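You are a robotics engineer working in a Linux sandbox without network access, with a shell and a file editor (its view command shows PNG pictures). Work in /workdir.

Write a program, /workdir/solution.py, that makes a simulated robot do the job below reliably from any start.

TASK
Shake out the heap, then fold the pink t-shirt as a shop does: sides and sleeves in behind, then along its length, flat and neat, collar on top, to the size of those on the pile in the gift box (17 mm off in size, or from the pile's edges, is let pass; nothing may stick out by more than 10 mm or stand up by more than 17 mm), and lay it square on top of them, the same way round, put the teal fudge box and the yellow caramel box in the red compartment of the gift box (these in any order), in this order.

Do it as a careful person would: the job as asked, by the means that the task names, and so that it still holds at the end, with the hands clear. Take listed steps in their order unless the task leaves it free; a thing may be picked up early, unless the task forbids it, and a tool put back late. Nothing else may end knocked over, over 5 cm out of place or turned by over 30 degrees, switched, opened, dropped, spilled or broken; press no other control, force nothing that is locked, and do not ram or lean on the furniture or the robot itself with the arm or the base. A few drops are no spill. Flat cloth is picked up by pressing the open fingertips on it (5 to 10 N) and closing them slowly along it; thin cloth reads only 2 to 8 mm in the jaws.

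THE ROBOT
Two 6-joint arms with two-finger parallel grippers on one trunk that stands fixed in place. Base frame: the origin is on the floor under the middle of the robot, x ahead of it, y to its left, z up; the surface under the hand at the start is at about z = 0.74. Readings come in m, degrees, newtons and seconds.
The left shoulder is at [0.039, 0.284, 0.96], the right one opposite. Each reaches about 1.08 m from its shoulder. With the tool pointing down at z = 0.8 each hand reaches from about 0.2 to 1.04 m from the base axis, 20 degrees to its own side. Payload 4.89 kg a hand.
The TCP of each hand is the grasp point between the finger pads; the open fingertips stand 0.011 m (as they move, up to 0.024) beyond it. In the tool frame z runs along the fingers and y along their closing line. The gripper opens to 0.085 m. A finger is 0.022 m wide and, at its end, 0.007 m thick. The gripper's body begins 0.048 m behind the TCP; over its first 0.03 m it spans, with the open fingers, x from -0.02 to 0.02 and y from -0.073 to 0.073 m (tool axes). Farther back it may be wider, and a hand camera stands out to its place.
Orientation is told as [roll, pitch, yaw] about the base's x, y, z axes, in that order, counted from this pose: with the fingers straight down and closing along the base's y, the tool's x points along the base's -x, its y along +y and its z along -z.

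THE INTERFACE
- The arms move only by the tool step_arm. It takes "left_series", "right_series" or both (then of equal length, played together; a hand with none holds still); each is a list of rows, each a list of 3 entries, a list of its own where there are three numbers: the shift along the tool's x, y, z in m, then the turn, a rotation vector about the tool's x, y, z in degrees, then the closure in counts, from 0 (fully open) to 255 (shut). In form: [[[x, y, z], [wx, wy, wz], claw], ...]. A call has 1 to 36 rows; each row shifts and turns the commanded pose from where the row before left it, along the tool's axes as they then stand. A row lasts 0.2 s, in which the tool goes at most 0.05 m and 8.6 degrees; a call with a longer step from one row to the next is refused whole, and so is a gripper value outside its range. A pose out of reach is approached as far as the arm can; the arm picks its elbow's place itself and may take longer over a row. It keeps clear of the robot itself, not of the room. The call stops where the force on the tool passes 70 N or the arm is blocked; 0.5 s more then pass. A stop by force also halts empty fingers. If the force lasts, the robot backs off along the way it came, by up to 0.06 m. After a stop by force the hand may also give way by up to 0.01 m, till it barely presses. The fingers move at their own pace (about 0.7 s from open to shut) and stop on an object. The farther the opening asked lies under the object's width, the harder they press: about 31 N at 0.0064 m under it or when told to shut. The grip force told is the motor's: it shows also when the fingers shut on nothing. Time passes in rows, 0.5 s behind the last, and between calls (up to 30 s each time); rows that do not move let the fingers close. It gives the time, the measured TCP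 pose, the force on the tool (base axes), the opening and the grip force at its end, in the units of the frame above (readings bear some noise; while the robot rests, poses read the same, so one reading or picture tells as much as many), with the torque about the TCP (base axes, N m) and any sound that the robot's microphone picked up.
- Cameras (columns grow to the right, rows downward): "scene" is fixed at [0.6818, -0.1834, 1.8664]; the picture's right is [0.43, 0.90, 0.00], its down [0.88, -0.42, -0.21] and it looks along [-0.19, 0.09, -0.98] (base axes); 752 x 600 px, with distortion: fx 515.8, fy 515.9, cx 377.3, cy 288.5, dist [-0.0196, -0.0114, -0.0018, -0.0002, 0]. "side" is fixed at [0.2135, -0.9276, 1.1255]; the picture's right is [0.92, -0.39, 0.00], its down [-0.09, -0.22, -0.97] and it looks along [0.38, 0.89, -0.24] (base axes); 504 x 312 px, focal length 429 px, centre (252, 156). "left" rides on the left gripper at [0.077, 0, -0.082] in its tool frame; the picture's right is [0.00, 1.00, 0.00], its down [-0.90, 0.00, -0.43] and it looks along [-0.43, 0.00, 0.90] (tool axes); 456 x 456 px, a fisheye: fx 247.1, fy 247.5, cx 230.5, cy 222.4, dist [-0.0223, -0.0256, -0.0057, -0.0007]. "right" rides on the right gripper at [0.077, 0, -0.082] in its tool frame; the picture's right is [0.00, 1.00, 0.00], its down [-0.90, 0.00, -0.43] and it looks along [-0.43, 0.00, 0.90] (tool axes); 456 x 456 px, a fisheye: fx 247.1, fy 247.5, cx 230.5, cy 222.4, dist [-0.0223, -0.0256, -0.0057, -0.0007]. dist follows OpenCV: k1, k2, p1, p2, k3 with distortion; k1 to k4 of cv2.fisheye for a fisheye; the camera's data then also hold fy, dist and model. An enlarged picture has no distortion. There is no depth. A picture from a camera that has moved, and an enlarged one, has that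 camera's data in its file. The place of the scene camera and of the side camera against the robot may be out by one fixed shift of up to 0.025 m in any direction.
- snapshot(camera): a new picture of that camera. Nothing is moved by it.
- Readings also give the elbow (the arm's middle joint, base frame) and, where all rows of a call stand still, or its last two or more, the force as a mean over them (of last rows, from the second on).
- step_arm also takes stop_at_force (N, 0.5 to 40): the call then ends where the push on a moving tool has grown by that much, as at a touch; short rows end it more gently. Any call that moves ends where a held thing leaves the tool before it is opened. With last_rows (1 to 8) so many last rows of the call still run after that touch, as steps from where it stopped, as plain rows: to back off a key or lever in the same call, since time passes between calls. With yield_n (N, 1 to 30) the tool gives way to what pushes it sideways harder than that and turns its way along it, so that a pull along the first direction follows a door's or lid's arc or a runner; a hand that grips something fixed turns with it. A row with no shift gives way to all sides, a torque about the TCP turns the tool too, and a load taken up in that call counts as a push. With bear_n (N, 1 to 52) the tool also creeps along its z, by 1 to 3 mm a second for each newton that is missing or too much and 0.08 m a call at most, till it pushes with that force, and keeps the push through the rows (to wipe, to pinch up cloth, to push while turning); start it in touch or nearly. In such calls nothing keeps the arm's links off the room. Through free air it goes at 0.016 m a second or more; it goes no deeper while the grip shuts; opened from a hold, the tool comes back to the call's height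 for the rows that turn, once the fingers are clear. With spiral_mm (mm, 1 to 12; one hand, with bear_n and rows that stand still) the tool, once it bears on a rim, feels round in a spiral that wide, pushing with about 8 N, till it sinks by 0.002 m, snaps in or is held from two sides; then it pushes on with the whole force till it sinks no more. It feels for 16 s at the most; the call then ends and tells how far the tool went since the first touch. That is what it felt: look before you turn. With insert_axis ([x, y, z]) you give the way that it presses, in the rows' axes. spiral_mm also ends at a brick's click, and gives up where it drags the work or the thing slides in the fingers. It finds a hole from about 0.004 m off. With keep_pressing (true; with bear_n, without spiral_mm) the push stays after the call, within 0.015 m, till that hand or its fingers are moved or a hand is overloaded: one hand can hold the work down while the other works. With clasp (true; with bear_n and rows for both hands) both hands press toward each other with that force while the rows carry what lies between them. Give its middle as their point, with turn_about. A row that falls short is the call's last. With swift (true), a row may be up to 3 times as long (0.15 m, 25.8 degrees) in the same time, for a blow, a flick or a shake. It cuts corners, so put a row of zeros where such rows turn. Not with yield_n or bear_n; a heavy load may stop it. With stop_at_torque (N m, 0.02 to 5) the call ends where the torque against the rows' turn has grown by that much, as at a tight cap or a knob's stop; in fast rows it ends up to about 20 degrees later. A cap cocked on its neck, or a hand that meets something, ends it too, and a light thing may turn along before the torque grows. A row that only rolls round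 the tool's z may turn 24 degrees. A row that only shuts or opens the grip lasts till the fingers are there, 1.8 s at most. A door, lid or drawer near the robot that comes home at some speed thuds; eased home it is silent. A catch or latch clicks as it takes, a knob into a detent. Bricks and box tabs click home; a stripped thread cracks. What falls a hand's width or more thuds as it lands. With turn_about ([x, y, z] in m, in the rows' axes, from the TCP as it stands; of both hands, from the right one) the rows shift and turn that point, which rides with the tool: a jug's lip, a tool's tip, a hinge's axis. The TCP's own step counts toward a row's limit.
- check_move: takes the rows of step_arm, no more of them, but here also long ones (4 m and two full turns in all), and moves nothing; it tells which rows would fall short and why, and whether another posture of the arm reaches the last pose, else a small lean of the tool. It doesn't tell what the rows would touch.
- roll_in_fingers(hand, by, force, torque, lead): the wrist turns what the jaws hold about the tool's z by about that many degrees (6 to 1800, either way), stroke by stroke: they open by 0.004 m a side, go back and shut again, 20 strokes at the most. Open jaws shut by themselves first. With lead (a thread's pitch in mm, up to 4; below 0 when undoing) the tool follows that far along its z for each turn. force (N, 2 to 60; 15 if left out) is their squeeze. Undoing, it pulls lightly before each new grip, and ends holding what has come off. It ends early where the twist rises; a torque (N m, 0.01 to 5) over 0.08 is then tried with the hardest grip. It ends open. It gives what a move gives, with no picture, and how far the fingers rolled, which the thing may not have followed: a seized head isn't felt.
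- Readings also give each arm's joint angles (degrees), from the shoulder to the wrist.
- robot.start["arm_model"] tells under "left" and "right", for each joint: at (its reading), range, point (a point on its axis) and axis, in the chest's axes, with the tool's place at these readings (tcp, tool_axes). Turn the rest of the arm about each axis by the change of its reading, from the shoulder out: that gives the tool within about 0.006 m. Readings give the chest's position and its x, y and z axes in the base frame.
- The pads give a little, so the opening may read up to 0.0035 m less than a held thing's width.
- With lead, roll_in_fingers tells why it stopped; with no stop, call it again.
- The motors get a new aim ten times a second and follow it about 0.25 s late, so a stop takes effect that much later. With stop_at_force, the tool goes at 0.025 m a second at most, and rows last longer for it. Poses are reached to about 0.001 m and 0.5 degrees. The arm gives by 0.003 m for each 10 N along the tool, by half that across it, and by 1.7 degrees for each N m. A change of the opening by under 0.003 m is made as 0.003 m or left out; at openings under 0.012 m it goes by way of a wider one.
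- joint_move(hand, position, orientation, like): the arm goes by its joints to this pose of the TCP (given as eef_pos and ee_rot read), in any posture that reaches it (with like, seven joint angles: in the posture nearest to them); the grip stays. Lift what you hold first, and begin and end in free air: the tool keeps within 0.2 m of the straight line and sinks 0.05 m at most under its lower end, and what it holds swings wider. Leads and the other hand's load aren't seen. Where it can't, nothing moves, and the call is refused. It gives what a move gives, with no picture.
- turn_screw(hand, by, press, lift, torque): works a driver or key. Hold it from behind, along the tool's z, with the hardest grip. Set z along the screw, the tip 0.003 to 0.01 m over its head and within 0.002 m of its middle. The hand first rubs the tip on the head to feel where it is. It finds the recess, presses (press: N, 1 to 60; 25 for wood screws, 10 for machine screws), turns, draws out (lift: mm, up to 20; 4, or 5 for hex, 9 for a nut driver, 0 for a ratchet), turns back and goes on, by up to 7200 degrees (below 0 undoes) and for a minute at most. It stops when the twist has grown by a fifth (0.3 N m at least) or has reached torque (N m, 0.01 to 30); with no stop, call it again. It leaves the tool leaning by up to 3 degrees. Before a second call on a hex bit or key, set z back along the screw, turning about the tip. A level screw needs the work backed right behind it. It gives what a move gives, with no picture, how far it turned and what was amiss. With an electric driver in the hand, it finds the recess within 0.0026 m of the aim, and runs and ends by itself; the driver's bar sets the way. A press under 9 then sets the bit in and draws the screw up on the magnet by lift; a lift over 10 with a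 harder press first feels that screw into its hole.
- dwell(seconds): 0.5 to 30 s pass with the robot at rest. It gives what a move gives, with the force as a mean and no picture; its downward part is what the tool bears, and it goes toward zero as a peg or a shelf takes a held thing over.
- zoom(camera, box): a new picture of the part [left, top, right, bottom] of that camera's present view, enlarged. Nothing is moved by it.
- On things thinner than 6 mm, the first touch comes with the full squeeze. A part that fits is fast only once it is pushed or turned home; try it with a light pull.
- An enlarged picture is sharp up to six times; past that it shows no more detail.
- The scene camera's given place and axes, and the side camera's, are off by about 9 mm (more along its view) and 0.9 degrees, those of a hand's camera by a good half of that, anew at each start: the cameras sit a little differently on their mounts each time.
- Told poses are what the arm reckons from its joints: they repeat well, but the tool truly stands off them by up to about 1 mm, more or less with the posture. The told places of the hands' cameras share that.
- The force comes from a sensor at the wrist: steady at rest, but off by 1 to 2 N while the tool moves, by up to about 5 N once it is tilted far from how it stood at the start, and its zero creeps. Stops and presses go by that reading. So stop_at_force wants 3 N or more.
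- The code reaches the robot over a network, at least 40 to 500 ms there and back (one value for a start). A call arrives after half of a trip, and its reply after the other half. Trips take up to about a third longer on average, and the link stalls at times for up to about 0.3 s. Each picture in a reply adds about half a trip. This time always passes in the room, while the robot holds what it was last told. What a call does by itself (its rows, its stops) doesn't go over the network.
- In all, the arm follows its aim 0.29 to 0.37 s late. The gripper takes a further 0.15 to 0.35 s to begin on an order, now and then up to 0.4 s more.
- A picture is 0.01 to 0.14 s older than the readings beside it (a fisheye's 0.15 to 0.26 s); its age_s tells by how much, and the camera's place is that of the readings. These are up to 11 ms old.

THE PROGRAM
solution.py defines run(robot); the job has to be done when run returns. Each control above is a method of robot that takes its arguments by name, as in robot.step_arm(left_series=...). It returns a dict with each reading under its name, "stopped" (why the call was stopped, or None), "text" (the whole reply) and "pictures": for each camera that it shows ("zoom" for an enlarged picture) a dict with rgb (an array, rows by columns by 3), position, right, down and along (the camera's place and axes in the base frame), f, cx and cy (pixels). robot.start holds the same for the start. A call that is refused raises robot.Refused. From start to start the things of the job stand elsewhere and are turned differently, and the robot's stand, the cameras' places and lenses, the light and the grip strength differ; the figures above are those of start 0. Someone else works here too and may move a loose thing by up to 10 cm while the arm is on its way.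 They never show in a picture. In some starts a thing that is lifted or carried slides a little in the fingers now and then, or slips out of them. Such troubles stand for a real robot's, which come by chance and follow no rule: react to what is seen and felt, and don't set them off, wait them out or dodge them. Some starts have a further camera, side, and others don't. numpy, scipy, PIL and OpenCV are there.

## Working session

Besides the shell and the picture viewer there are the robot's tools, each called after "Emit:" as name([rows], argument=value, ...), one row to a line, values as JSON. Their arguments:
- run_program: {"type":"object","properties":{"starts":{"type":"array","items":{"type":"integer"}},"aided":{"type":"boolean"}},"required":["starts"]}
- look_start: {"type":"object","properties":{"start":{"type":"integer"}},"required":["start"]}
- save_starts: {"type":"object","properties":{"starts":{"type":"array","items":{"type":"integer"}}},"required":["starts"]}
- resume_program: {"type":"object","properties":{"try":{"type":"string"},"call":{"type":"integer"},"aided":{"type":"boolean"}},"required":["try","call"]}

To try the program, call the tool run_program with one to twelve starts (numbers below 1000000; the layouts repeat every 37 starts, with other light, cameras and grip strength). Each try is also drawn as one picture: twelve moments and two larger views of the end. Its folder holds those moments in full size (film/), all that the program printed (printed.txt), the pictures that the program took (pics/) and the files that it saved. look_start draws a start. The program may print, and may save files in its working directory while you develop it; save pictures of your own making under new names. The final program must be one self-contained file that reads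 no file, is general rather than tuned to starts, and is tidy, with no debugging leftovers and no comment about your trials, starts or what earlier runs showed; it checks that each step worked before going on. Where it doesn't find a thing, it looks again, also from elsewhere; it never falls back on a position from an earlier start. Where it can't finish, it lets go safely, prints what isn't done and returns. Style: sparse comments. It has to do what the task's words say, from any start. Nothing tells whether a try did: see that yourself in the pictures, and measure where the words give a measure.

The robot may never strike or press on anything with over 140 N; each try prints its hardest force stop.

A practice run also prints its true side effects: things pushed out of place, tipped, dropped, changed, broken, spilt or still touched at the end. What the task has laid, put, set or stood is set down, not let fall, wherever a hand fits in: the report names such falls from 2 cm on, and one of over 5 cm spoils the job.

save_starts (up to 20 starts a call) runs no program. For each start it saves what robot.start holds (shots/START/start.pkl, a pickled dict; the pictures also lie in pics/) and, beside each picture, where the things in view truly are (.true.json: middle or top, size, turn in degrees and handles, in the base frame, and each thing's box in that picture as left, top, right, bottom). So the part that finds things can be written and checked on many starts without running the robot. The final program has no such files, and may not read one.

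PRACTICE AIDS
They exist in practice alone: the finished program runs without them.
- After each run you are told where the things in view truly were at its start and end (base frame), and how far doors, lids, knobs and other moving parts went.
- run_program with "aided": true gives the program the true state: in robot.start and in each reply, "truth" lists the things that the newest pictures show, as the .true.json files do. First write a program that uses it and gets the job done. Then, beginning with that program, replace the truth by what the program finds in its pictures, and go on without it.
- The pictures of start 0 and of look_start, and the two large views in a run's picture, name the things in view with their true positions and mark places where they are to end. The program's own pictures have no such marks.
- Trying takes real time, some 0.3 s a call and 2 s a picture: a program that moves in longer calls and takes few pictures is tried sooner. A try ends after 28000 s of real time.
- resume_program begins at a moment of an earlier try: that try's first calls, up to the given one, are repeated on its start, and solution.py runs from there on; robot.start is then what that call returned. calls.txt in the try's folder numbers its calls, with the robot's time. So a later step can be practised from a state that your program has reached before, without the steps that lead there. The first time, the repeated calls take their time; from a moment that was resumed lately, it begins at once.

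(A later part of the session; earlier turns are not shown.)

```bash
cd /workdir && cat src/50_shirt.py
```

```text
class Folder:
    """Shakes the shirt out, folds it face down on the bench, and lays it on the pile."""

    TRIES = 12
    CUFF_SCORE = -5.0

    def __init__(self, site):
        self.site, self.arms, self.eyes, self.bench = site, site.arms, site.eyes, site.bench
        self.middle = site.heap
        self.next_corner = None
        self.fussy = True

    def work(self):
        steps = (self.take_up, self.shake_by_one_cuff, self.take_second_cuff, self.shake_by_both_cuffs, self.smooth,
                 self.fold_left, self.fold_right, self.fold_length, self.lay_on_pile, self.square_up)
        for tries_left in reversed(range(self.TRIES)):
            self.fussy = tries_left > 4
            try:
                for step in steps:
                    self.repeat_if_missed(step)
                return
            except Setback as setback:
                self.put_down()
                if not tries_left:
                    raise
                print(f"Shaking the shirt out again: {setback}.")

    @staticmethod
    def repeat_if_missed(step):
        for _ in range(2):
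            try:
                return step()
            except Missed:
                pass
        return step()

    def holding(self, hands):
        return all(self.arms.opening(h) > 0.0008 for h in hands)

    def pinch(self, grips, opening=0.04, force=7.0, z=TABLE + 0.003, high=0.08):
        """Presses the open fingertips on the cloth and shuts them; a grip is a place, a yaw and a lean."""
        arms = self.arms

        def above(height):
            return {h: arms.tips_at(h, place, z + height, yaw, lean, opening).after(Pose(claw=claw_for(opening)))
                    for h, (place, yaw, lean) in grips.items()}

        arms.travel(above(high))
        arms.go(in_step([above(0.03), above(0.008), above(0.0)]))
        if any(norm(arms.tips(h)[:2] - grips[h][0]) > 0.012 for h in grips):
            self.let_go(grips)
            raise Missed("a hand didn't get to the cloth")
        arms.work_claws(grips, [SHUT], bear_n=force)
        if not self.holding(grips):
            self.let_go(grips)
            raise Missed("the fingers closed on nothing")

    def carry(self, stages, **options):
        done = self.arms.go(in_step(stages), **options)
        if not self.holding(stages[0]):
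            raise Setback("the shirt slipped")
        if not done and "stop_at_force" not in options:
            raise Setback("an arm was stopped")

    def let_go(self, hands, opening=0.04, wipe=(0.0, 0.0)):
        """Opens the fingers and draws them off; with wipe, they first brush the pinched edge down that way."""
        arms, ways = self.arms, {}
        arms.work_claws(hands, [claw_for(opening)])
        for h in hands:
            here = arms.pose(h)
            ends = [here.p + share * np.append(wipe, 0.0) for share in (1, 0.75, 0.5, 0.25)]
            p = next((end for end in ends if norm(arms.reaching(h, end, here.lean)) < 45), here.p)
            back = p - 0.03 * arms.axes(h)[:, 2]
            ways[h] = [Pose(p), Pose(back), Pose(back + 0.045 * UP)]
        arms.go(ways)

    def put_down(self):
        """Lays whatever the hands still hold out on the bench."""
        arms, at = self.arms, self.site.at
        hands = [h for h in HANDS if arms.claw[h] == SHUT]
        held = [h for h in hands if self.holding([h])]
        if any(arms.position(h)[2] > TABLE + 0.08 or not self.site.on_bench(arms.position(h)) for h in held):
            lifted = {h: Pose(np.append(arms.position(h)[:2], TABLE + 0.5)) for h in held}
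            if len(held) == 2:
                half = norm(arms.position("left") - arms.position("right")) / 2
                arms.go(in_step([lifted] + [{h: Pose(at(u, side * half, height)) for h, side in zip(HANDS, (1, -1))}
                                            for u, height in ((0.35, 0.45), (0.1, 0.04))]))
            else:
                (hand, other), side = (HANDS, 1) if held == ["left"] else (HANDS[::-1], -1)
                arms.travel({other: arms.parked(other).after(Pose(claw=0))})
                arms.go({hand: [lifted[hand], Pose(at(0.22, -0.1 * side, 0.55), None, (0, 0)), Pose(at(0.22, 0.2 * side, 0.04))]})
                hands = held
            self.middle, self.next_corner = self.bench.at(0.22), -self.bench.left
        if hands:
            self.let_go(hands)

    def left_aside(self):
        v = max(0.42, self.bench.of(self.middle)[1] + 0.35)
        return {"left": Pose(self.site.at(0.15, v, 0.3), self.bench.yaw, (0, 0), 0)}

    def see(self, z=TABLE + 0.005, height=0.5):
        """A picture of the shirt from straight above, and its outline."""
        for _ in range(3):
            view = self.eyes.look("right", self.middle - 0.045 * self.bench.along, height, self.bench.yaw, self.left_aside())
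            outline = find_cloth(view, self.middle, 0.45, z=z)
            if outline is None:
                outline = self.eyes.search(lambda seen: find_cloth(seen, *Site.WHOLE_TABLE), "the shirt")
            expected, self.middle = self.middle, (outline.min(0) + outline.max(0)) / 2
            if norm(self.middle - expected) < 0.1:
                break
        return view, outline

    def take_up(self):
        """Takes a cuff in the right hand; failing that, the corner that stands out farthest."""
        site, arms, z = self.site, self.arms, TABLE + 0.002
        views, site.heap_views = site.heap_views, []
        sightings = [(view, find_cloth(view, self.middle, 0.3, z=z)) for view in views]
        sightings = [s for s in sightings if s[1] is not None] or [self.see(z, 0.42)]
        score, cuff, side = max((find_cuff(*s, z) for s in sightings), key=lambda found: found[0])
        outline, way = sightings[-1][1], self.next_corner
        for _ in range(3):
            if way is not None or score < 0 or not self.within_reach(cuff.origin):
                break
            view = self.eyes.look("right", cuff.at(-0.06), 0.34, cuff.yaw, {"left": arms.parked("left")})
            outline, expected = find_cloth(view, cuff.at(-0.08), 0.35, z=z), cuff
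            if outline is None:
                raise Missed("the shirt has gone")
            score, cuff, side = find_cuff(view, outline, z)
            if score >= self.CUFF_SCORE and norm(expected.origin - cuff.origin) < 0.015:
                yaw = arms.yaw_for("right", cuff.origin, cuff.yaw)
                return self.pinch({"right": (cuff.at(-0.024, 0.023 * side), yaw, (0, 0))}, high=0.14)
        arms.travel({"left": arms.parked("left")})
        clear = np.array([p for p in outline[::3] if self.within_reach(p)])
        if len(clear) < 10:
            return self.take_from_box(outline)
        away = np.linalg.norm(clear - outline.mean(0), axis=1) if way is None else clear @ way
        self.pinch_tip("right", clear[np.argmax(away)], outline, 0)

    def within_reach(self, place):
        return self.site.on_bench(place) and norm(place - self.arms.base["right"][:2]) < 0.98

    def take_from_box(self, outline):
        pile = self.site.pile
        place = pile.at(*np.clip(pile.of(outline.mean(0)) - 0.06, -0.07, 0.07))
        yaw = self.arms.arm_bearing("right", place)
        self.pinch({"right": (place, yaw, (0, 0))}, z=PILE_TOP + 0.01, high=0.12)

    def pinch_tip(self, hand, tip, outline, turn):
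        outward = tip - outline[np.linalg.norm(outline - tip, axis=1) < 0.06].mean(0)
        yaw = self.arms.yaw_for(hand, tip, bearing(outward) + turn)
        self.pinch({hand: (tip - 0.008 * unit(outward), yaw, (0, 0))}, high=0.14)

    def shake_by_one_cuff(self):
        """Shakes the shirt and lays it across the bench, which leaves the other sleeve on top at its far end."""
        at, u = self.site.at, 0.25
        self.next_corner = None
        top = at(u, 0.03, 0.62)
        way = [Pose(self.arms.position("right") + 0.2 * UP), Pose(top, self.bench.yaw - 90, (0, 0))]
        way += [Pose(top - 0.1 * UP), Pose(top)] * 3 + [Pose(), Pose()]
        self.carry([{"right": pose} for pose in way], step=0.101, turn=14.0)
        self.middle = self.bench.at(u - 0.03)
        self.carry([{"right": Pose(at(*place))} for place in
                    ((u, 0.16, 0.6), (u - 0.01, 0.13, 0.48), (u - 0.06, -0.25, 0.08), (u - 0.06, -0.31, 0.05))])

    def take_second_cuff(self):
        arms, z = self.arms, TABLE + 0.01
        view = self.eyes.look("left", self.middle + 0.14 * self.bench.left - 0.04 * self.bench.along, 0.4, self.bench.yaw)
        outline = find_cloth(view, self.middle, 0.4, z=z)
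        if outline is None:
            raise Setback("the shirt isn't where it was laid")
        held, self.next_corner = arms.position("right")[:2], self.bench.left
        away = np.linalg.norm(outline - held, axis=1)
        score, cuff, _ = find_cuff(view, outline, z)
        if score >= self.CUFF_SCORE and norm(cuff.origin - held) > 0.38:
            top = np.sign(cuff.left @ (cuff.origin - held))
            self.pinch({"left": (cuff.at(-0.008, self.cuff_side * top), arms.yaw_for("left", cuff.origin, cuff.yaw + 180), (0, 0))})
        elif away.max() > 0.42:
            self.pinch_tip("left", outline[np.argmax(away)], outline, 180)
        else:
            raise Setback("it didn't hang by a corner")

    cuff_side, peel = 0.012, 0.28
    tent = ((0.0, 0.16), (0.03, 0.09), (0.125, 0.025))

    def spread(self, u, height, half):
        return {h: Pose(self.site.at(u, side * half, height), self.bench.yaw - 90, (0, 0)) for h, side in zip(HANDS, (1, -1))}

    def shake_by_both_cuffs(self):
        """Shakes the shirt, stretched between the hands, and lays it down with its hem away from the robot."""
        arms = self.arms
        u = 0.22
        half = min(0.205, norm(arms.position("left") - arms.position("right")) / 2)
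        self.carry([{h: Pose(arms.position(h) + 0.15 * UP) for h in HANDS}, self.spread(u, 0.47, half)], step=0.06)
        self.carry([self.spread(u, 0.47, 0.27)], stop_at_force=3)
        half = norm(arms.position("left") - arms.position("right")) / 2 - 0.006
        self.carry([self.spread(u, height, half) for height in (0.39, 0.49, 0.39, 0.49, 0.49)], step=0.11)
        self.carry([self.spread(u, height, half) for u, height in ((0.4, 0.42), (0.38, 0.36), (0.12, 0.16), *self.tent)])
        self.let_go(HANDS)
        self.middle = self.bench.at(0.18)

    def smooth(self):
        """Peels the shirt back by its hem and draws it out to its full length."""
        view, outline = self.see()
        corners = hem_corners(outline, self.bench)
        hem = Frame(np.mean(corners, 0), bearing(corners[0] - corners[1]) - 90)
        half = norm(corners[0] - corners[1]) / 2 - 0.018
        if not 0.12 < half < 0.15 or abs(wrap(hem.yaw - self.bench.yaw)) > 25:
            raise Setback("its hem doesn't lie open")
        self.pinch({h: (hem.at(-0.015, side * half), hem.yaw - 90, (0, 0)) for h, side in zip(HANDS, (1, -1))})

        def holding(frame, u, height):
            return {h: self.arms.tips_at(h, frame.at(u, side * (half + 0.001)), TABLE + height, frame.yaw - 90)
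                    for h, side in zip(HANDS, (1, -1))}

        way = ((0.2, 0.2), (0.12, self.peel), (0.12, self.peel), (0.39, 0.035), (0.425, 0.03), (0.435, 0.008))
        self.middle = self.bench.at(0.23)
        self.carry([holding(hem, -0.02, 0.04)] + [holding(self.bench, *place) for place in way])
        self.let_go(HANDS, wipe=0.03 * self.bench.along)

    def see_body(self, width, z=TABLE + 0.005):
        """Checks that the shirt lies at full length and about that wide."""
        view, outline = self.see(z)
        face_up = print_area(view, outline, TABLE) > 0.0025
        self.next_corner = self.bench.left if face_up else -self.bench.left
        if face_up:
            raise Setback("it lies face up")
        body = body_of(outline, self.bench)
        if body is None or abs(body.length - SHIRT_LENGTH) > 0.025 or abs(body.width - width) > 0.025:
            raise Setback("it doesn't lie flat")
        return body, outline

    def fold_left(self):
        self.eyes.true_height("right", self.middle, TABLE + 0.004, 0.3, self.bench.yaw, self.left_aside())
        self.fold_side(*self.see_body(0.32), 1)

    def fold_right(self):
        self.fold_side(*self.see_body(0.16 + self.site.pile.width / 2), -1)

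    taper = (-0.005, 0.013)

    def fold_side(self, body, outline, side):
        """Lays a side and its sleeve over the back, a little farther at the hem, so that the chest will cover it."""
        out, opening = side * body.left, 0.03
        u, v = body.of(outline).T
        corner = farthest(outline, body.along + out) - 0.022 * body.along - 0.011 * out
        cuff = farthest(outline, out) - 0.02 * out
        hem_hand, cuff_hand = HANDS[::side]
        arcs, t = {}, np.linspace(0, 1, 9)[:, None]
        for h, place, extra, steep, land in ((hem_hand, corner, self.taper[0], 1.0, 0.008),
                                             (cuff_hand, cuff, self.taper[1], 0.8, 0.01 if side > 0 else 0.02)):
            width, level = self.site.pile.width + extra, np.clip(body.of(place)[0], -0.3, -0.05)
            line = width / 2 if side > 0 else width - v[np.abs(u - level) < 0.02].max()
            reach = (place - body.origin) @ out - line
            radius = reach - opening / 2 * np.minimum(1, 3 * t)
            arcs[h] = np.c_[place + (radius * np.cos(np.pi * t) - reach) * out,
                            TABLE + steep * radius * np.sin(np.pi * t) + 0.004 + (land - 0.004) * t]
        grips = self.fold_grips(arcs, body.yaw)
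        self.pinch({h: (arcs[h][0, :2], *grips[h]) for h in HANDS}, opening)
        self.carry([{h: self.arms.tips_at(h, arcs[h][k], arcs[h][k, 2], *grips[h]) for h in HANDS} for k in range(1, 9)], step=0.04)
        self.let_go(HANDS, 0.035, -0.025 * out)
        self.middle = self.middle - 0.07 * out

    def fold_grips(self, arcs, yaw):
        """For two hands' arcs, the least turned and leaned grips with which the arms reach and keep apart."""
        arms, choices = self.arms, {}
        for h, arc in arcs.items():
            choices[h] = []
            for turn in (0, 15, -15, 30, -30, 45, -45):
                for way in (yaw + turn, yaw + turn + 180):
                    way = arms.yaw_for(h, arc[0], way)
                    for tilt in (0, 12, -12, 24, -24, 33, -33, 40, -40):
                        lean = tilt * heading(way)
                        places = [fingertips_at(p, p[2], way, lean) for p in (arc[0], arc[0] + 0.08 * UP, arc[4], arc[8] + 0.08 * UP)]
                        off = abs(way - arms.arm_bearing(h, arc[0]))
                        if off < 150 and all(arms.fits(h, p, lean) for p in places):
                            bodies = [arms.body(h, p, orientation(way, lean)) for p in places]
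                            choices[h].append((turn ** 2 + tilt ** 2 + off, way, lean, bodies))
        pairs = sorted(((a, b) for a in choices["left"] for b in choices["right"]), key=lambda ab: ab[0][0] + ab[1][0])
        for pair in pairs:
            if all(apart(a, b) > 0.025 for a, b in zip(pair[0][3], pair[1][3])):
                return {h: choice[1:3] for h, choice in zip(HANDS, pair)}
        raise Setback("the arms can't both get at it")

    def pair(self, frame, u, z, half):
        """Both hands side by side, leaning apart, their fingertips either side of a frame's middle line."""
        return {h: self.arms.tips_at(h, frame.at(u, side * half), z, frame.yaw - 90 * side, -15 * side * frame.left)
                for h, side in zip(HANDS, (1, -1))}

    def pinch_across(self, grip, half, opening, z):
        self.pinch({h: (grip.at(0, side * half), grip.yaw - 90 * side, -15 * side * grip.left)
                    for h, side in zip(HANDS, (1, -1))}, opening, 10.0, z)

    def fold_length(self):
        """Lays the collar's half over the hem's, first drawing the strip nearer where the reach asks for it."""
        outline = self.see_body(self.site.pile.width, TABLE + 0.008)[1]
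        strip = squared(outline, self.bench)
        if self.fussy and sticking_out(outline, strip) > 0.014:
            raise Setback("something sticks out of the folded sides")
        half, inset = 0.072, 0.034
        grip = Frame(strip.at(inset - strip.length / 2), strip.yaw)
        self.pinch_across(grip, half, 0.04, TABLE + 0.006)
        radius = self.site.pile.length - inset + self.length_gain
        pull = np.clip(1.3 * (norm(grip.at(2 * radius) - self.arms.base["left"][:2]) - 0.93), 0, 0.14)
        way = [(-0.005, 0.02), (-pull, 0.02)] if pull > 0.02 else []
        crease = radius + (way[-1][0] if way else 0)
        for t in np.linspace(0.1, 1, 10):
            way.append((crease - (radius - 0.025 * min(1, 2 * t)) * np.cos(np.pi * t),
                        0.008 + 0.02 * t + 0.75 * (radius - 0.025) * np.sin(np.pi * t)))
        self.middle = grip.at(crease + 0.11)
        self.carry([self.pair(grip, u, TABLE + height, half + 0.001) for u, height in way], step=0.04)
        self.let_go(HANDS, 0.035, 0.04 * strip.along)

    length_gain, inset = 0.002, 0.06

    def see_bundle(self, view, outline, frame, z):
        """Checks that the shirt lies print up, folded to the pile's size."""
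        pile, bundle = self.site.pile, squared(outline, frame)
        allowed = 0.013 if self.fussy else 0.025
        if print_area(view, outline, z) < 0.0015 or sticking_out(outline, bundle) > allowed:
            raise Setback("it isn't folded neatly")
        if max(abs(bundle.length - pile.length), abs(bundle.width - pile.width)) > allowed + 0.002:
            raise Setback("it isn't folded to size")
        return bundle

    def lay_on_pile(self):
        self.site.measure_pile()
        z, self.next_corner = TABLE + 0.018, None
        view, outline = self.see(z, 0.42)
        self.move_bundle(self.see_bundle(view, outline, self.bench, z), TABLE)

    def move_bundle(self, bundle, z):
        """Lifts the folded shirt by its shoulders, lets its fold down on the pile's near end, and lays it forward."""
        pile, half = self.site.pile, 0.065
        inset = max(self.inset, 2 * bundle.length + 0.035 - SHIRT_LENGTH)
        end = bundle.length / 2 - inset - 0.019
        while end > -0.02 and max(norm(pose.lean) for pose in self.pair(pile, end, PILE_TOP + 0.015, half).values()) > 52:
            inset, end = inset + 0.005, end - 0.005
        grip = Frame(bundle.at(bundle.length / 2 - inset), bundle.yaw)
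        self.pinch_across(grip, half, 0.06, z + 0.006)
        half += 0.001
        hanging = bundle.length - inset - 0.015
        self.middle = bundle.origin
        self.carry([self.pair(grip, -0.03, z + 0.07, half), self.pair(grip, -0.15, z + 0.22, half),
                    self.pair(grip, -0.17, PILE_TOP + hanging + 0.04, half)])
        self.middle = pile.origin
        start = -bundle.length / 2 - 0.02
        way = [(start, hanging + 0.04)] + [(start, hanging + 0.02)] * 3
        self.carry([self.pair(pile, u, PILE_TOP + height, half) for u, height in way], step=0.035)
        way = ((start + 0.015, hanging), (start + 0.065, hanging - 0.025), (end - 0.025, 0.05), (end, 0.015))
        self.carry([self.pair(pile, u, PILE_TOP + height, half) for u, height in way], step=0.03)
        self.let_go(HANDS, 0.045, inset * pile.along)

    def square_up(self):
        """Checks the shirt against the pile's edges, and lays it anew where it is off."""
        z = PILE_TOP + 0.018
        for tries_left in (2, 1, 0):
            view = self.site.follow_box()
            pile, outline = self.site.pile, find_cloth(view, self.site.pile.origin, 0.3, z=z)
            if outline is None:
                raise Setback("it isn't on the pile")
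            bundle = self.see_bundle(view, outline, pile, z)
            u, v = pile.of(outline).T
            off = np.array([u.max(), -u.min(), v.max(), -v.min()]) - np.repeat([pile.length, pile.width], 2) / 2
            if off.max() < 0.009 and off.min() > -0.014 and abs(bundle.yaw - pile.yaw) < 4:
                return
            if not tries_left:
                print(f"The shirt lies up to {1000 * np.abs(off).max():.0f} mm off the pile's edges.")
                return
            if norm(bundle.origin - pile.origin) > 0.04:
                raise Setback("it slid off the pile")
            self.move_bundle(bundle, PILE_TOP)
```

```bash
cd /workdir && cat src/30_finding.py src/40_site.py src/60_sweets.py src/70_run.py
```

```text
def find_cloth(view, around, half, cell=0.001, z=TABLE + 0.005):
    """The outline of the pink shirt, or None."""
    grid = Grid(around, half, cell)
    tints = view.tints(grid, z)
    pink = grid.opened(tints.pink(), 0.004)
    blobs = grid.blobs(pink, 0.008)
    return grid.outline(blobs[0]) if blobs else None


def print_area(view, outline, z):
    """How much of the red print on the shirt's front shows within an outline."""
    grid = Grid(outline.mean(0), 0.35, 0.002)
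    inside = cv2.fillPoly(np.zeros(grid.shape, np.uint8), [grid.pixel(outline).astype(np.int32)], 1)
    return (grid.opened(view.tints(grid, z).scarlet(), 0.006) & (inside > 0)).sum() * grid.cell ** 2


def find_pile(view, around, half, cell=0.001):
    """The top shirt of the pile: a pale rectangle round a red print."""
    grid = Grid(around, half, cell)
    tints = view.tints(grid, PILE_TOP)
    pale = grid.opened(tints.pale(), 0.004)
    for top in grid.blobs(pale, 0.025, 0.055):
        pile = rectangle(grid.outline(top), 0.0)
        printed = (top & tints.scarlet()).sum() * cell ** 2 > 0.001
        if printed and top.sum() * cell ** 2 > 0.85 * pile.length * pile.width and pile.length < 1.5 * pile.width:
            return squared(grid.outline(top), pile)
    return None


def find_compartment(view, pile):
    """The long red floor beside the pile, heading to the pile's left."""
    grid = Grid(pile.origin, 0.3, 0.001)
    for blob in grid.blobs(grid.opened(view.tints(grid, BOX_FLOOR + 0.012).scarlet(), 0.004), 0.006, 0.025):
        floor = rectangle(grid.outline(blob), pile.yaw + 90)
        if floor.length > 3 * floor.width and floor.length > 0.8 * pile.width:
            return floor
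    return None


def refind_compartment(view, floor):
    """The red floor near where it was, though sweets may cover part of it."""
    grid = Grid(floor.origin, (0.27, 0.18), 0.001, floor.yaw)
    red = grid.opened(view.tints(grid, BOX_FLOOR + 0.012).scarlet(), 0.002)
    size = np.array([floor.length, floor.width])
    cover = ndimage.uniform_filter(red.astype(float), (size / grid.cell).astype(int))
    if cover.max() < 0.25:
        return None
    peak = Frame(grid.place(np.unravel_index(cover.argmax(), cover.shape)[::-1]), floor.yaw)
    points = grid.place(np.argwhere(red)[:, ::-1])
    found = rectangle(points[(np.abs(peak.of(points)) < size / 2 + (0.03, 0.012)).all(1)], floor.yaw)
    return found if np.abs(size - (found.length, found.width)).max() < 0.014 else None


def find_box(view, around, half, cell=0.001):
    """The pile, heading away from the compartment, and the compartment; or None."""
    pile = find_pile(view, around, half, cell)
    floor = pile and find_compartment(view, pile)
    if floor is None:
        return None
    return Frame(pile.at(0.003), floor.yaw - 90, pile.length + 0.007, pile.width + 0.007), floor


def find_table_edge(view, pile):
    """The table's near edge to the right of the gift box, heading into the table; None where it isn't seen."""
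    best, edge = 0.45, None
    for yaw in pile.yaw + np.arange(-14, 14.1, 1.0):
        grid = Grid(pile.at(-0.3, -0.42), (0.16, 0.2), 0.004, yaw)
        tints = view.tints(grid, TABLE)
        seen = tints.light > 12
        floor = np.where(tints.light < 70, 1.0, np.clip((-tints.blue - 0.06) / 0.1, 0, 1))
        rise = ((floor[2:] - floor[:-2]) * (seen[2:] & seen[:-2])).mean(1)
        rise = np.convolve(rise, [0.25, 0.5, 0.25], "same")
        if rise.max() > best:
            best, edge = rise.max(), Frame(grid.place([grid.middle[0], np.argmax(rise) + 1]), yaw)
    return edge


def find_cuff(view, outline, z):
    """The square-ended, stitched tab that sticks out of the cloth.

    Gives a score, a frame that heads outward from the tab's end, and the side of its longer edge: the sleeve's top.
    """
    tree, inside = cKDTree(outline), outline.mean(0)
    grid = Grid(inside, 0.35, 0.001)
    shade = np.log(cv2.GaussianBlur(view.plan(grid, z).astype(np.float32).sum(-1), (0, 0), 0.8) + 10)
    rim = np.array([(0.0, v) for v in np.linspace(-0.031, 0.031, 11)]
                   + [(-u, side * 0.039) for side in (1, -1) for u in (0.008, 0.014, 0.02, 0.028, 0.036)])
    band = np.mgrid[-0.02:-0.0025:0.001, -0.03:0.031:0.002][..., None]
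    best = (-np.inf, None, 0)
    for first in outline[::3]:
        for second in outline[np.abs(np.linalg.norm(outline - first, axis=1) - 0.06) < 0.0007]:
            tab = Frame((first + second) / 2, bearing(second - first) - 90)
            if tab.along @ unit(tab.origin - inside) > 0.6:
                off = tree.query(tab.at(rim[:, :1], rim[:, 1:]))[0]
                left, right = rms(off[11:16]), rms(off[16:])
                misfit = 0.5 * rms(off[:11]) + 0.6 * rms(off[[11, 12, 16, 17]]) + min(left, right)
                across = cv2.remap(shade, grid.pixel(tab.at(*band)).astype(np.float32), None, cv2.INTER_LINEAR)
                across = ndimage.uniform_filter1d(across, 5, axis=1)
                stitch = np.percentile((np.minimum(across[:-8], across[8:]) - across[4:-4]).max(0), 20)
                score = 80 * min(stitch, 0.1) - 1000 * misfit
                if score > best[0]:
                    best = (score, tab, np.sign(right - left))
    return best


def find_sweet(view, around, half, colour, z):
    """The upper face of a sweet box, its top at height z."""
    grid = Grid(around, half, max(0.001, np.max(half) / 450))
    parts = grid.opened(getattr(view.tints(grid, z), colour)(), 0.002)
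    for group in grid.blobs(grid.grown(parts, 0.012), 0.0035, 0.0095):
        lid = rectangle(grid.place(np.argwhere(group & parts)[:, ::-1]), 90.0)
        if 1.4 < lid.length / lid.width < 3.5 and 0.06 < lid.length < 0.1:
            return fitted(view, lid, z, (SWEET_LENGTH, SWEET_WIDTH if lid.width > 0.031 else SWEET_HEIGHT))
    return None


def fitted(view, frame, z, size):
    """The frame moved and turned onto the sharpest edges that lie about its size apart."""
    best = (-1.0, frame)
    for yaw in frame.yaw + np.arange(-7, 7.1, 1.0):
        grid = Grid(frame.origin, np.array(size) / 2 + 0.014, 0.0005, yaw)
        plan, pairs = view.plan(grid, z).astype(float), []
        for profile, extent in zip((plan[:, 34:-34].mean(1), plan[34:-34].mean(0)), size):
            edge = np.linalg.norm(ndimage.gaussian_filter1d(profile, 2, axis=0, order=1), axis=1)
            gaps = range(int(0.93 * extent / grid.cell), int(1.07 * extent / grid.cell) + 1)
            pairs.append(max((min(edge[i], edge[i + n]) + 0.2 * (edge[i] + edge[i + n]), i + n / 2, n) for n in gaps
                             for i in range(len(edge) - n) if abs(2 * i + n + 1 - len(edge)) * grid.cell < 0.007))
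        sharpness, middle, gaps = np.array(pairs).T
        if sharpness.sum() > best[0]:
            best = (sharpness.sum(), Frame(grid.place(middle[::-1]), yaw, *gaps * grid.cell))
    return best[1]


def shift_between(first, second, around, half, z):
    """How far the things round a place lie in the second view from where they lie in the first."""
    grid = Grid(around, half, 0.001)
    plans = [cv2.GaussianBlur(view.tints(grid, z).red.clip(0, 0.6), (0, 0), 1.5) for view in (first, second)]
    margin = 35
    match = cv2.matchTemplate(plans[1], plans[0][margin:-margin, margin:-margin], cv2.TM_CCOEFF_NORMED)
    _, quality, _, best = cv2.minMaxLoc(match)
    return (np.array(best) - margin) @ grid.axes * grid.cell if quality > 0.85 else None


def hem_corners(outline, frame):
    """The far corners of the shirt, left and right."""
    return [farthest(outline, frame.along + side * frame.left) for side in (1, -1)]


def body_of(outline, frame):
    """A frame at the middle of the hem, heading away from the collar, with the size of the shirt's body; or None."""
    left, right = hem_corners(outline, frame)
    shirt = Frame((left + right) / 2, bearing(left - right) - 90)
    u, v = shirt.of(outline).T
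    edges = [(u < -0.05) & (u > -0.2) & (side * v > 0.04) for side in (1, -1)]
    if min(edge.sum() for edge in edges) < 60:
        return None
    fits = [np.polyfit(u[edge], v[edge], 1) for edge in edges]
    slope, offset = np.mean(fits, 0)
    width = np.polyval(fits[0] - fits[1], -0.13)
    shirt = Frame(shirt.at(0, offset), shirt.yaw + np.degrees(np.arctan(slope)))
    u, v = shirt.of(outline).T
    hem = u[(np.abs(v) < 0.35 * width) & (u > -0.1)]
    return Frame(shirt.at(np.median(hem)), shirt.yaw, np.median(hem) - u.min(), width) if len(hem) else None


def sticking_out(outline, frame):
    """How far anything stands out of the straight long sides of a folded shirt."""
    u, v = frame.of(outline).T
    sides = [side * v[(side * v > 0.3 * frame.width) & (np.abs(u) < 0.4 * frame.length)] for side in (1, -1)]
    return max(v.max() - np.median(sides[0]), -v.min() - np.median(sides[1]))


class Eyes:
    """The hand cameras, with how far each sits off its told place."""

    LOOKOUTS = (((0.58, 0.24, 0), (0.62, -0.33, 0)), ((0.8, 0.3, -20), (0.8, -0.3, 20)),
                ((0.45, 0.45, 30), (0.45, -0.5, -40)), ((0.55, 0.1, -60), (0.7, -0.55, 90)))

    def __init__(self, arms):
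        self.arms = arms
        self.offset = {h: np.zeros(3) for h in HANDS}

    def view(self, hand):
        view = View(self.arms.robot.snapshot(camera=hand)["pictures"][hand])
        view.position += self.arms.axes(hand) @ self.offset[hand]
        return view

    def over(self, hand, place, height, yaw):
        """The pose that holds a camera at a height above a place, or as near to it as the arm gets upright."""
        base = self.arms.base[hand][:2]
        tool = np.asarray(place[:2]) + 0.077 * heading(yaw)
        tool = base + unit(tool - base) * np.clip(norm(tool - base), 0.3, 0.84)
        return Pose(np.append(tool, TABLE + height - 0.082), self.arms.yaw_for(hand, tool, yaw), (0, 0), 0)

    def look(self, hand, place, height, yaw, others=None):
        self.arms.travel({hand: self.over(hand, place, height, yaw), **(others or {})}, settle=1)
        return self.view(hand)

    def look_round(self):
        """Yields both hands' pictures of the table, from one pair of places after another."""
        for places in self.LOOKOUTS:
            self.arms.travel({h: Pose((x, y, TABLE + 0.42), yaw, (0, 0), 0) for h, (x, y, yaw) in zip(HANDS, places)}, 1)
            yield [self.view(h) for h in HANDS]

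    def search(self, finder, name):
        found = first_found(finder(view) for views in self.look_round() for view in views)
        if found is None:
            raise Setback(f"{name} is nowhere to be seen")
        return found

    def true_up(self, places, heights):
        """Sees the same things from one spot with each hand turned both ways: half their shift is the camera's error."""
        arms, views = self.arms, {h: [] for h in places}
        away = {h: p[:2] - arms.base[h][:2] for h, p in places.items()}
        spots = {h: arms.base[h][:2] + unit(d) * np.clip(norm(d), 0.42, 0.8) for h, d in away.items()}
        for turn in (-90, 90):
            arms.travel({h: self.over(h, spot, heights[h], arms.arm_bearing(h, spot) + turn) for h, spot in spots.items()}, 1)
            for h in places:
                views[h].append(self.view(h))
        for h, (first, second) in views.items():
            shift = shift_between(first, second, places[h], 0.17, places[h][2])
            if shift is not None and norm(shift) < 0.04:
                half = np.append(shift / 2, 0.0)
                self.offset[h] -= arms.axes(h).T @ half
                first.position += half
                second.position -= half
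        return views

    def true_height(self, hand, place, z, half, yaw, others):
        """Sees a flat thing from either side: its shift tells how far the camera's height is off."""
        first, second = (self.look(hand, place + side * 0.12 * perp(heading(yaw)), 0.42, yaw, others) for side in (1, -1))
        shift, base = shift_between(first, second, place, half, z), (second.position - first.position)[:2]
        if shift is not None and norm(base) > 0.1:
            error = (first.position[2] - z) * (1 / (1 - shift @ base / norm(base) ** 2) - 1)
            self.offset[hand] += self.arms.axes(hand).T @ (np.clip(error, -0.025, 0.025) * UP)


class Site:
    """Where the pile and the compartment are, and the bench: the clear stretch of table to their right."""

    WHOLE_TABLE = ((0.7, 0.0), (0.6, 0.85), 0.003)

    def __init__(self, arms):
        self.arms, self.eyes = arms, Eyes(arms)
        box = cloth = None
        for views in self.eyes.look_round():
            box = box or first_found(find_box(view, *self.WHOLE_TABLE) for view in views)
            cloth = first_found(find_cloth(view, *self.WHOLE_TABLE) for view in views[::-1])
            if box and cloth is not None:
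                break
        else:
            raise Setback("the gift box or the shirt is nowhere to be seen")
        self.pile, self.compartment = box
        self.edge = find_table_edge(views[1], self.pile) or Frame(self.pile.at(-0.27), self.pile.yaw)
        self.bench = self.choose_bench()
        self.heap = cloth.mean(0)
        places = {"left": np.append(self.pile.at(-0.03), PILE_TOP), "right": np.append(self.heap, TABLE + 0.01)}
        self.heap_views = self.eyes.true_up(places, {"left": 0.42, "right": 0.38})["right"]
        self.eyes.true_height("left", self.pile.origin, PILE_TOP, 0.085, self.pile.yaw, {"right": arms.parked("right")})

    def choose_bench(self):
        """The frame, from collar to hem, in which the flat shirt fits beside the box and both arms reach it best."""
        edge, choices = self.edge, []
        shape = np.array([(u, side * v) for u, v in ((0, 0.09), (0.1, 0.25), (0.16, 0.22), (0.45, 0.17)) for side in (1, -1)])
        for turn in range(-50, 51, 5):
            u, v = Frame((0, 0), turn).at(shape[:, :1], shape[:, 1:]).T
            for depth in np.arange(0.012, 0.3, 0.01):
                bench = Frame(edge.at(depth - u.min(), edge.of(self.compartment.origin)[1] - 0.155 - v.max()), edge.yaw + turn)
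                reach = max(norm(bench.at(du, side * dv) - self.arms.base[h][:2])
                            for h, side in zip(HANDS, (1, -1)) for du, dv in ((0.42, 0.15), (0.11, -0.23)))
                near = max(0.0, 0.36 - bench.origin[0])
                if np.ptp(v) < 0.565:
                    choices.append((max(reach, 0.975) + 0.001 * abs(bench.yaw) + 0.1 * depth + 2 * near, bench))
        return min(choices, key=lambda choice: choice[0])[1]

    def at(self, u, v, height):
        return np.append(self.bench.at(u, v), TABLE + height)

    def view_box(self, u, v):
        return self.eyes.look("left", self.pile.at(u, v), 0.42, self.pile.yaw, {"right": self.arms.parked("right")})

    def measure_pile(self):
        for v in (0.0, 0.0, 0.06):
            box = find_box(self.view_box(-0.05, v), self.pile.origin, 0.32)
            box = box or self.eyes.search(lambda view: find_box(view, *self.WHOLE_TABLE), "the pile")
            moved = norm(box[0].origin - self.pile.origin)
            self.pile, self.compartment = box
            if moved < 0.04:
                return

    def follow_box(self, u=-0.05):
        """Finds the box again by its compartment, now that the pile is covered; gives the picture."""
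        for v in (0.0, 0.06, -0.06):
            view = self.view_box(u, v)
            floor = refind_compartment(view, self.compartment)
            if floor is not None:
                if norm(floor.origin - self.compartment.origin) > 0.006:
                    place = floor.at(*self.compartment.of(self.pile.origin))
                    self.pile, self.compartment = Frame(place, floor.yaw - 90, self.pile.length, self.pile.width), floor
                return view
        raise Setback("the compartment is nowhere to be seen")

    def on_board(self, place, margin=0.0):
        along, across = self.compartment.of(place)
        return abs(along) < 0.135 + margin and abs(across + 0.104) < 0.21 + margin

    def on_bench(self, place):
        return not self.on_board(place, 0.05) and self.edge.of(place)[0] > 0.02


class Packer:
    """Puts the sweet boxes in the compartment, one in each half."""

    def __init__(self, site):
        self.site, self.arms, self.eyes = site, site.arms, site.eyes
        self.packed = {}
        self.view = site.follow_box(-0.15)

    def footing(self, place):
        floor = self.site.compartment
        if (np.abs(floor.of(place)) < (floor.length / 2, floor.width / 2)).all():
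            return BOX_FLOOR
        return BOARD_TOP if self.site.on_board(place) else TABLE

    def inside(self, lid):
        floor = self.site.compartment
        corners = floor.of([lid.at(u * lid.length / 2, v * lid.width / 2) for u in (1, -1) for v in (1, -1)])
        return (np.abs(corners) < (floor.length / 2 + 0.003, floor.width / 2 + 0.003)).all()

    def locate(self, colour):
        """Finds a sweet box, and measures it from straight above with the hand that is to take it."""
        top = BOARD_TOP + SWEET_HEIGHT
        lid = find_sweet(self.view, self.site.compartment.origin, 0.3, colour, top)
        for turn in (0, 0, 40, -40):
            if lid is None:
                lid = self.eyes.search(lambda view: find_sweet(view, *Site.WHOLE_TABLE[:2], colour, top), f"the {colour} box")
            expected = lid.origin
            hand, other = HANDS[::1 if expected[1] > -0.1 else -1]
            view = self.eyes.look(hand, expected, 0.33, self.site.pile.yaw + turn, {other: self.arms.parked(other)})
            lid = find_sweet(view, expected, 0.2, colour, self.footing(expected) + SWEET_HEIGHT)
            if lid is not None and norm(lid.origin - expected) < 0.02:
                return hand, lid
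        raise Missed(f"the {colour} box couldn't be measured")

    def against_wall(self, lid):
        """Whether the gift box's wall leaves no room for a finger at one of the sweet box's ends."""
        along, across = self.site.compartment.of([lid.at(u, v) for u in (0.06, -0.06) for v in (0.011, -0.011)]).T
        return ((np.abs(along) < 0.13) & (across < 0.032)).any()

    def grip_pose(self, place, turn, yaw, tilt, height):
        lean, width = tilt * heading(yaw), SWEET_LENGTH if turn % 180 else SWEET_WIDTH
        return Pose(fingertips_at(place, self.footing(place) + height, yaw, lean, width + 0.005), yaw, lean)

    def choose_grip(self, hand, lid, place, yaw, turns, tilts):
        """The turn to the box, the two yaws and the least tilt about the closing line with which the arm moves it there."""
        arms = self.arms
        for tilt in tilts:
            ways = [(turn, arms.yaw_for(hand, lid.origin, lid.yaw + turn)) for turn in turns]
            for turn, way in sorted(ways, key=lambda pair: abs(pair[1] - arms.arm_bearing(hand, lid.origin))):
                ends = (way, way if yaw is None else arms.yaw_for(hand, place, yaw))
                poses = [self.grip_pose(p, turn, end, tilt, z) for p, end in zip((lid.origin, place), ends) for z in (0, 0.06)]
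                if abs(way - arms.arm_bearing(hand, lid.origin)) < 150 and all(arms.fits(hand, q.p, q.lean) for q in poses):
                    return turn, ends, tilt
        return None

    def move(self, hand, lid, place, turn, yaws, tilt):
        """Takes a sweet box by its ends or its sides, and sets it down at a place."""
        arms = self.arms
        width = SWEET_LENGTH if turn % 180 else lid.width
        wide = claw_for(width + 0.014)
        high, low, down, up = (self.grip_pose(lid.origin, turn, yaws[0], tilt, z) for z in (0.1, 0.031, 0.006, 0.055))
        arms.travel({hand: high.after(Pose(claw=wide))})
        held = arms.go({hand: low}) and arms.go({hand: down}, stop_at_force=5)
        if held:
            arms.work_claws([hand], [claw_for(width - 0.007)])
            held = abs(arms.opening(hand) - width) < 0.006 and arms.now[hand + "_grasp_force"] > 5
        if held:
            over, low, down = (self.grip_pose(place, turn, yaws[1], tilt, z) for z in (0.051, 0.031, 0.0))
            held = arms.go({hand: [up, over, low]})
            if arms.opening(hand) > width - 0.005:
                arms.go({hand: down}, stop_at_force=3)
        arms.work_claws([hand], [wide])
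        arms.go({hand: Pose(arms.position(hand) - 0.07 * arms.axes(hand)[:, 2])})
        if not held:
            raise Missed("the fingers didn't keep hold of it")

    def pack(self, colour):
        site, misses = self.site, 0
        for _ in range(8):
            try:
                hand, lid = self.locate(colour)
                taken = [site.compartment.of(other.origin)[0] for other in self.packed.values()]
                side = -np.sign(taken[0]) if taken else np.sign(site.compartment.of(lid.origin)[0] + 1e-6)
                place = site.compartment.at(side * 0.056)
                grip = self.choose_grip(hand, lid, place, site.pile.yaw, (90, 270), (0, 4, -4, 8, 12, 16, 20, 25))
                by_sides = misses == 2 or self.against_wall(lid)
                if grip is None or by_sides:
                    turns, misses = (0, 180) if by_sides else (0, 90, 180, 270), 0
                    place = site.compartment.at(-0.22)
                    grip = self.choose_grip(hand, lid, place, None, turns, sorted(range(-30, 31, 5), key=abs))
                if grip is None:
                    raise Setback(f"the {colour} box is out of reach")
                self.move(hand, lid, place, *grip)
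            except Missed:
                misses += 1
            self.view = site.follow_box(-0.15)
            lid = find_sweet(self.view, site.compartment.origin, 0.3, colour, BOX_FLOOR + SWEET_HEIGHT)
            if lid is not None and self.inside(lid):
                self.packed[colour] = lid
                return
        raise Setback(f"the {colour} box couldn't be put in")


def run(robot):
    arms = Arms(robot)
    undone = ["folding the shirt and laying it on the pile", "packing the teal fudge box", "packing the yellow caramel box"]
    try:
        site = Site(arms)
        site.measure_pile()
        Folder(site).work()
        undone.pop(0)
        packer = Packer(site)
        for colour in ("teal", "yellow"):
            packer.pack(colour)
            undone.pop(0)
    except (Setback, robot.Refused) as setback:
        print(f"Stopped, as {setback}. Not done: {', '.join(undone)}.")
    arms.travel({h: arms.parked(h).after(Pose(claw=0)) for h in HANDS})
```

```bash
cd /workdir && cat dev/end.py dev/var.py dev/lg.sh dev/spy.py dev/dbg.py dev/lib.py dev/held.py dev/sweets.py; ls; ls runs 2>/dev/null | tail
```

```text
def report(tag):
    T=G.robot.th('pink'); P=G.robot.th('white'); F=Frame(P['centre'],P['yaw']+90)
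    LOG('RESULT',tag,'top',T['top_z'],'corners',(1000*F.of(T['corners'])).round().astype(int).tolist(),'z',[c[2] for c in T['corners']],'hem',(1000*F.of(T['own_corners'][:2])).round().astype(int).tolist(),'neck',(1000*F.of(T['neck'])).round())
def shot(F):
    view=F.site.follow_box(); pile=F.site.pile; z=PILE_TOP+0.018
    o=find_cloth(view,pile.origin,0.3,z=z); _bundle(F,view,o,pile,z); u,v=pile.of(o).T
    LOG('EDGES',(1000*(np.array([u.max(),-u.min(),v.max(),-v.min()])-np.repeat([pile.length,pile.width],2)/2)).round())
    extra(np.append(pile.origin,0.8),0.2,('side',))
    if G.robot.T: report('')
def pat(F):
    pile=F.site.pile; A=F.arms; yaw=A.yaw_for('left',pile.origin,pile.yaw,180)
    for v in (0.03,0,-0.03):
        at=lambda z: A.tips_at('left',pile.at(-0.095,v),PILE_TOP+z,yaw,(0,0),0.085).after(Pose(claw=0))
        A.travel({'left':at(0.06)}); A.go({'left':at(0.025)}); A.go({'left':at(0.0)},stop_at_force=10)
        LOG('PAT',(A.tips('left')[2]-PILE_TOP).round(4),A.force('left')); A.go({'left':at(0.06)})
def square_up(F):
    LOG('STEP square_up call',G.robot.n); shot(F)
    if G.V.get('pat'): pat(F); shot(F)
Folder.square_up=square_up
def main(robot):
    idx=which(robot.start['pictures']['scene']); G.V=V={**VAR.get('all',{}),**VAR.get(idx,{})}; LOG('VAR',idx,V)
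    Folder.TRIES=1
    for k,x in V.items(): setattr(Folder,k,x)
    arms=Arms(robot); site=Site(arms); site.measure_pile(); F=Folder(site)
    F.work()
    if V.get('sweets'):
        P=Packer(site)
        for c in ('teal','yellow'): P.pack(c)
VAR={9:dict(pat=1),14:dict(pat=1,sweets=1,inset=0.08)}
#!/bin/bash
# brief log of a run
grep -v -E '^\[|^     (left|right)|^    T|^     >' /workdir/runs/$1/log.txt | cut -c1-${2:-170}

import pickle, traceback
_run=run
class G: views={}; last=None; robot=None; site=None; V={}
def wrapm(cls,name,after=None,before=None):
    f=getattr(cls,name)
    def g(s,*a,**k):
        if before: before(s,*a,**k)
        r=f(s,*a,**k)
        if after: after(s,r,*a,**k)
        return r
    g.__name__=name; setattr(cls,name,g)
def fr(f): return None if f is None else f'({f.origin[0]:.4f},{f.origin[1]:.4f}) yaw {f.yaw:.1f} size {f.length:.4f} x {f.width:.4f}'
def _gap(A,ways,**kw):
    g=A.room({h:w if isinstance(w,list) else [w] for h,w in ways.items()})
    if g<0.015: LOG('  gap',round(g,3))
wrapm(Arms,'go',before=_gap)
def _view(s,v,h):
    G.last=v; G.views[G.robot.n]=dict(v.__dict__)
wrapm(Eyes,'view',_view)
def plan(c,half,z,yaw): cv2.imwrite(f'plan_{G.robot.n:03d}.png',G.last.plan(Grid(c,half,0.001,yaw),z)[:,:,::-1])
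def extra(p,half,cams=('side',)):
    for name in cams:
        c=G.robot.start['pictures'].get(name)
        if not c: continue
        v=View(c); u=v.project(p); r=half*c['f']/norm(p-v.position); H,Wd=v.rgb.shape[:2]; ry=r*(0.6 if name=='side' else 0.9)
        box=[int(x) for x in (max(0,u[0]-r),max(0,u[1]-ry),min(Wd,u[0]+r),min(H,u[1]+ry))]
        if box[2]-box[0]>30 and box[3]-box[1]>30:
            cv2.imwrite(f'{name}_{G.robot.n:03d}.png',G.robot.zoom(camera=name,box=box)['pictures']['zoom']['rgb'][:,:,::-1])
wrapm(Eyes,'true_height',lambda s,r,h,*a: LOG('HEIGHT',h,s.offset[h].round(4)))
def _site(s,r,a): G.site=s; LOG('SITE',{h:o.round(4) for h,o in s.eyes.offset.items()},'bench',fr(s.bench),'edge',fr(s.edge))
wrapm(Site,'__init__',_site)
wrapm(Site,'measure_pile',lambda s,r: LOG('PILE',fr(s.pile),'| COMP',fr(s.compartment)))
def _follow(s,r,*a): LOG('FOLLOW',fr(s.pile),'| COMP',fr(s.compartment)); plan(s.pile.at(-0.06),0.24,PILE_TOP+0.018,s.pile.yaw)
wrapm(Site,'follow_box',_follow)
def _see(s,r,z=0.745,h=0):
    plan(s.middle,0.3,z,s.bench.yaw); q=s.bench.of(r[1]); LOG('SEEN',q.min(0).round(3),q.max(0).round(3),'body',fr(body_of(r[1],s.bench)))
wrapm(Folder,'see',_see)
wrapm(Folder,'fold_grips',lambda s,r,*a: LOG('GRIPS',{h:(round(y),l.round()) for h,(y,l) in r.items()}))
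def _bundle(s,view,o,frame,z):
    b=squared(o,frame); LOG('BUNDLE',fr(b),'out %.4f print %.4f'%(sticking_out(o,b),print_area(view,o,z)),'vs pile',G.site.pile.of(b.origin).round(4),round(b.yaw-G.site.pile.yaw,1))
wrapm(Folder,'see_bundle',before=_bundle)
for _n in 'take_up shake_by_one_cuff take_second_cuff shake_by_both_cuffs smooth fold_left fold_right fold_length lay_on_pile square_up put_down'.split():
    wrapm(Folder,_n,before=lambda s,_n=_n: LOG('STEP',_n,'call',G.robot.n))
wrapm(Folder,'take_second_cuff',lambda s,r: plan(s.middle+0.05*s.bench.left,0.3,0.75,s.bench.yaw))
wrapm(Packer,'move',before=lambda s,h,l,p,*a: LOG('MOVE',h,p.round(3),a))
def _locate(s,r,c):
    T=G.robot.T and G.robot.th(c); LOG('LID',c,r[0],fr(r[1]),*(['err',(1000*r[1].of(T['centre'][:2])).round(1),round(wrap(r[1].yaw-T['yaw'],180),1)] if T else []))
wrapm(Packer,'locate',_locate)
_fc=find_cuff
def find_cuff(*a):
    r=_fc(*a); LOG('CUFF %.1f'%r[0],fr(r[1]),r[2]); return r
_si=Setback.__init__
def _init(s,*a): _si(s,*a); LOG('SETBACK',type(s).__name__,*a)
Setback.__init__=_init
def main(robot): _run(robot)
def run(robot):
    G.robot=robot=Spy(robot)
    try: main(robot)
    except Exception:
        LOG(traceback.format_exc())
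        if type(robot.r).__name__=='Fake': raise
    finally: pickle.dump(G.views,open('views.pkl','wb'))

import time


_log=open('log.txt','w')
def LOG(*a):
    _log.write(' '.join(str(x) for x in a)+'\n'); _log.flush()
class Spy:
    def __init__(s,r):
        s.r=r; s.start=r.start; s.Refused=r.Refused; s.n=0; s.t0=time.time(); s.T={}; s.keep(r.start)
    def keep(s,o):
        for t in o.get('truth') or []: s.T[t['name']]=t
    def __getattr__(s,name):
        f=getattr(s.r,name)
        def call(**kw):
            o=f(**kw); s.n+=1; s.keep(o)
            n=max([len(v) for k,v in kw.items() if k.endswith('series')]+[0])
            opt={k:v for k,v in kw.items() if not k.endswith('series')}
            LOG(f"[{s.n}] {name} n={n} {opt} wall {time.time()-s.t0:.0f} t={o.get('time')}")
            for h in HANDS:
                if h+'_series' in kw: LOG('    ',h,o[h+'_eef_pos'],o[h+'_ee_rot'],o[h+'_ft_force'],o[h+'_opening'],o[h+'_grasp_force'])
            for ln in o['text'].split('\n'):
                if ln and not ln.startswith(('left_','right_','time','chest','pictures','left joints allow','right joints allow','truth','taken','stops so far')) and 'f, cx and cy' not in ln: LOG('     >',ln[:200])
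            if name=='step_arm' or name=='zoom':
                for t in o.get('truth') or []:
                    if 'pink' in t['name'] and t!=getattr(s,'_l',None): LOG('    T',t['own_corners'],t['neck'],t['lies_open'],t['top_z']); s._l=t
            return o
        return call
    def th(s,k): return next(v for n,v in s.T.items() if k in n)
def zoom_at(robot,c,p,half):
    d=np.asarray(p)-c['position']; z=d@c['along']; u=np.array([c['cx']+c['f']*(d@c['right'])/z,c['cy']+c['f']*(d@c['down'])/z]); r=half*c['f']/z
    return robot.zoom(camera='scene',box=[int(x) for x in (max(0,u[0]-r),max(0,u[1]-r),min(752,u[0]+r),min(600,u[1]+r))])['pictures']['zoom']
import glob,json,pickle,sys,os
for _f in sorted(glob.glob('/workdir/src/*.py')): exec(open(_f).read())
sys.path.insert(0,'/workdir/dev')
from viz import load
from mont import mont
def start(i): return pickle.load(open(f'/workdir/shots/{i}/start.pkl','rb'))
def truth(i):
    T={}
    for f in glob.glob(f'/workdir/shots/{i}/pics/*.true.json'):
        for t in json.load(open(f))['things']: T[t['name']]=t
    return lambda k: next((v for n,v in T.items() if k in n),None)
def bgr(x): return np.ascontiguousarray(x[:,:,::-1])
def gray(x,lo,hi): return cv2.cvtColor(np.clip((x-lo)/(hi-lo)*255,0,255).astype(np.uint8),cv2.COLOR_GRAY2BGR)
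def views(run):
    out={}
    for k,d in pickle.load(open(f'/workdir/runs/{run}/views.pkl','rb')).items():
        v=View.__new__(View); v.__dict__.update(d); out[k]=v
    return out
def px(g,p): return tuple(int(round(x)) for x in g.pixel(p))
exec(open('/workdir/dev/known.py').read())
f3=lambda x: np.round(np.array(x)*1000).astype(int).tolist()
import re
def logged(run):
    """call number -> last truth at or before it"""
    out={}; n=0; T=None
    for l in open(f'/workdir/runs/{run}/log.txt'):
        m=re.match(r'\[(\d+)\]',l)
        if m: n=int(m[1]); out[n]=T
        if l.startswith('    T'):
            m=re.match(r'\s*T (\[\[.*\]\]) (\[[^\]]*\])',l); T=np.array(json.loads(m[1])+[json.loads(m[2])]); out[n]=T
    return out
def bench_of(run):
    l=next(l for l in open(f'/workdir/runs/{run}/log.txt') if l.startswith('OFFSET'))
    m=re.search(r"bench \{'origin': array\(\[([^,]*),([^\]]*)\]\), 'yaw': (?:np.float64\()?([-0-9.e]*)",l); return Frame([float(m[1]),float(m[2])],float(m[3]))
import re,json,sys,numpy as np
for run in sys.argv[1:]:
    L=open(f'/workdir/runs/{run}/log.txt').read().split('\n'); step=None; out=[]; pos={}
    for i,l in enumerate(L):
        m=re.match(r'STEP (\w+) call (\d+)',l)
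        if m: step=m[1]; first=True; n=m[2]
        m=re.match(r'     (left|right) (\[[^\]]*\])',l)
        if m: pos[m[1]]=np.array(json.loads(m[2]))
        m=re.match(r'\s*T (\[\[.*\]\]) (\[[^\]]*\])',l)
        if m and step in('shake_by_one_cuff','shake_by_both_cuffs') and first:
            first=False; T=np.array(json.loads(m[1])+[json.loads(m[2])]); h='right' if 'one' in step else 'left'
            d=np.linalg.norm(T-pos[h],axis=1); out.append(f"{'| ' if h=='right' else ''}{n}{h[0].upper()}:{['hem0','hem1','cuff2','cuff3','neck'][d.argmin()]}({d.min():.2f})")
    print(run,*out)

def main(robot):
    arms=Arms(robot); site=Site(arms); site.measure_pile(); P=Packer(site)
    for c in ('teal','yellow'): P.pack(c)
    LOG('END',robot.th('teal'),robot.th('yellow'),robot.th('compartment'))
build.sh
dev
old
pics
runs
shots
solution.py
src
start0
views
018_start14
018_start15
018_start2
018_start5
018_start7
019_start1
019_start7
019_start9
020_start14
020_start9
```

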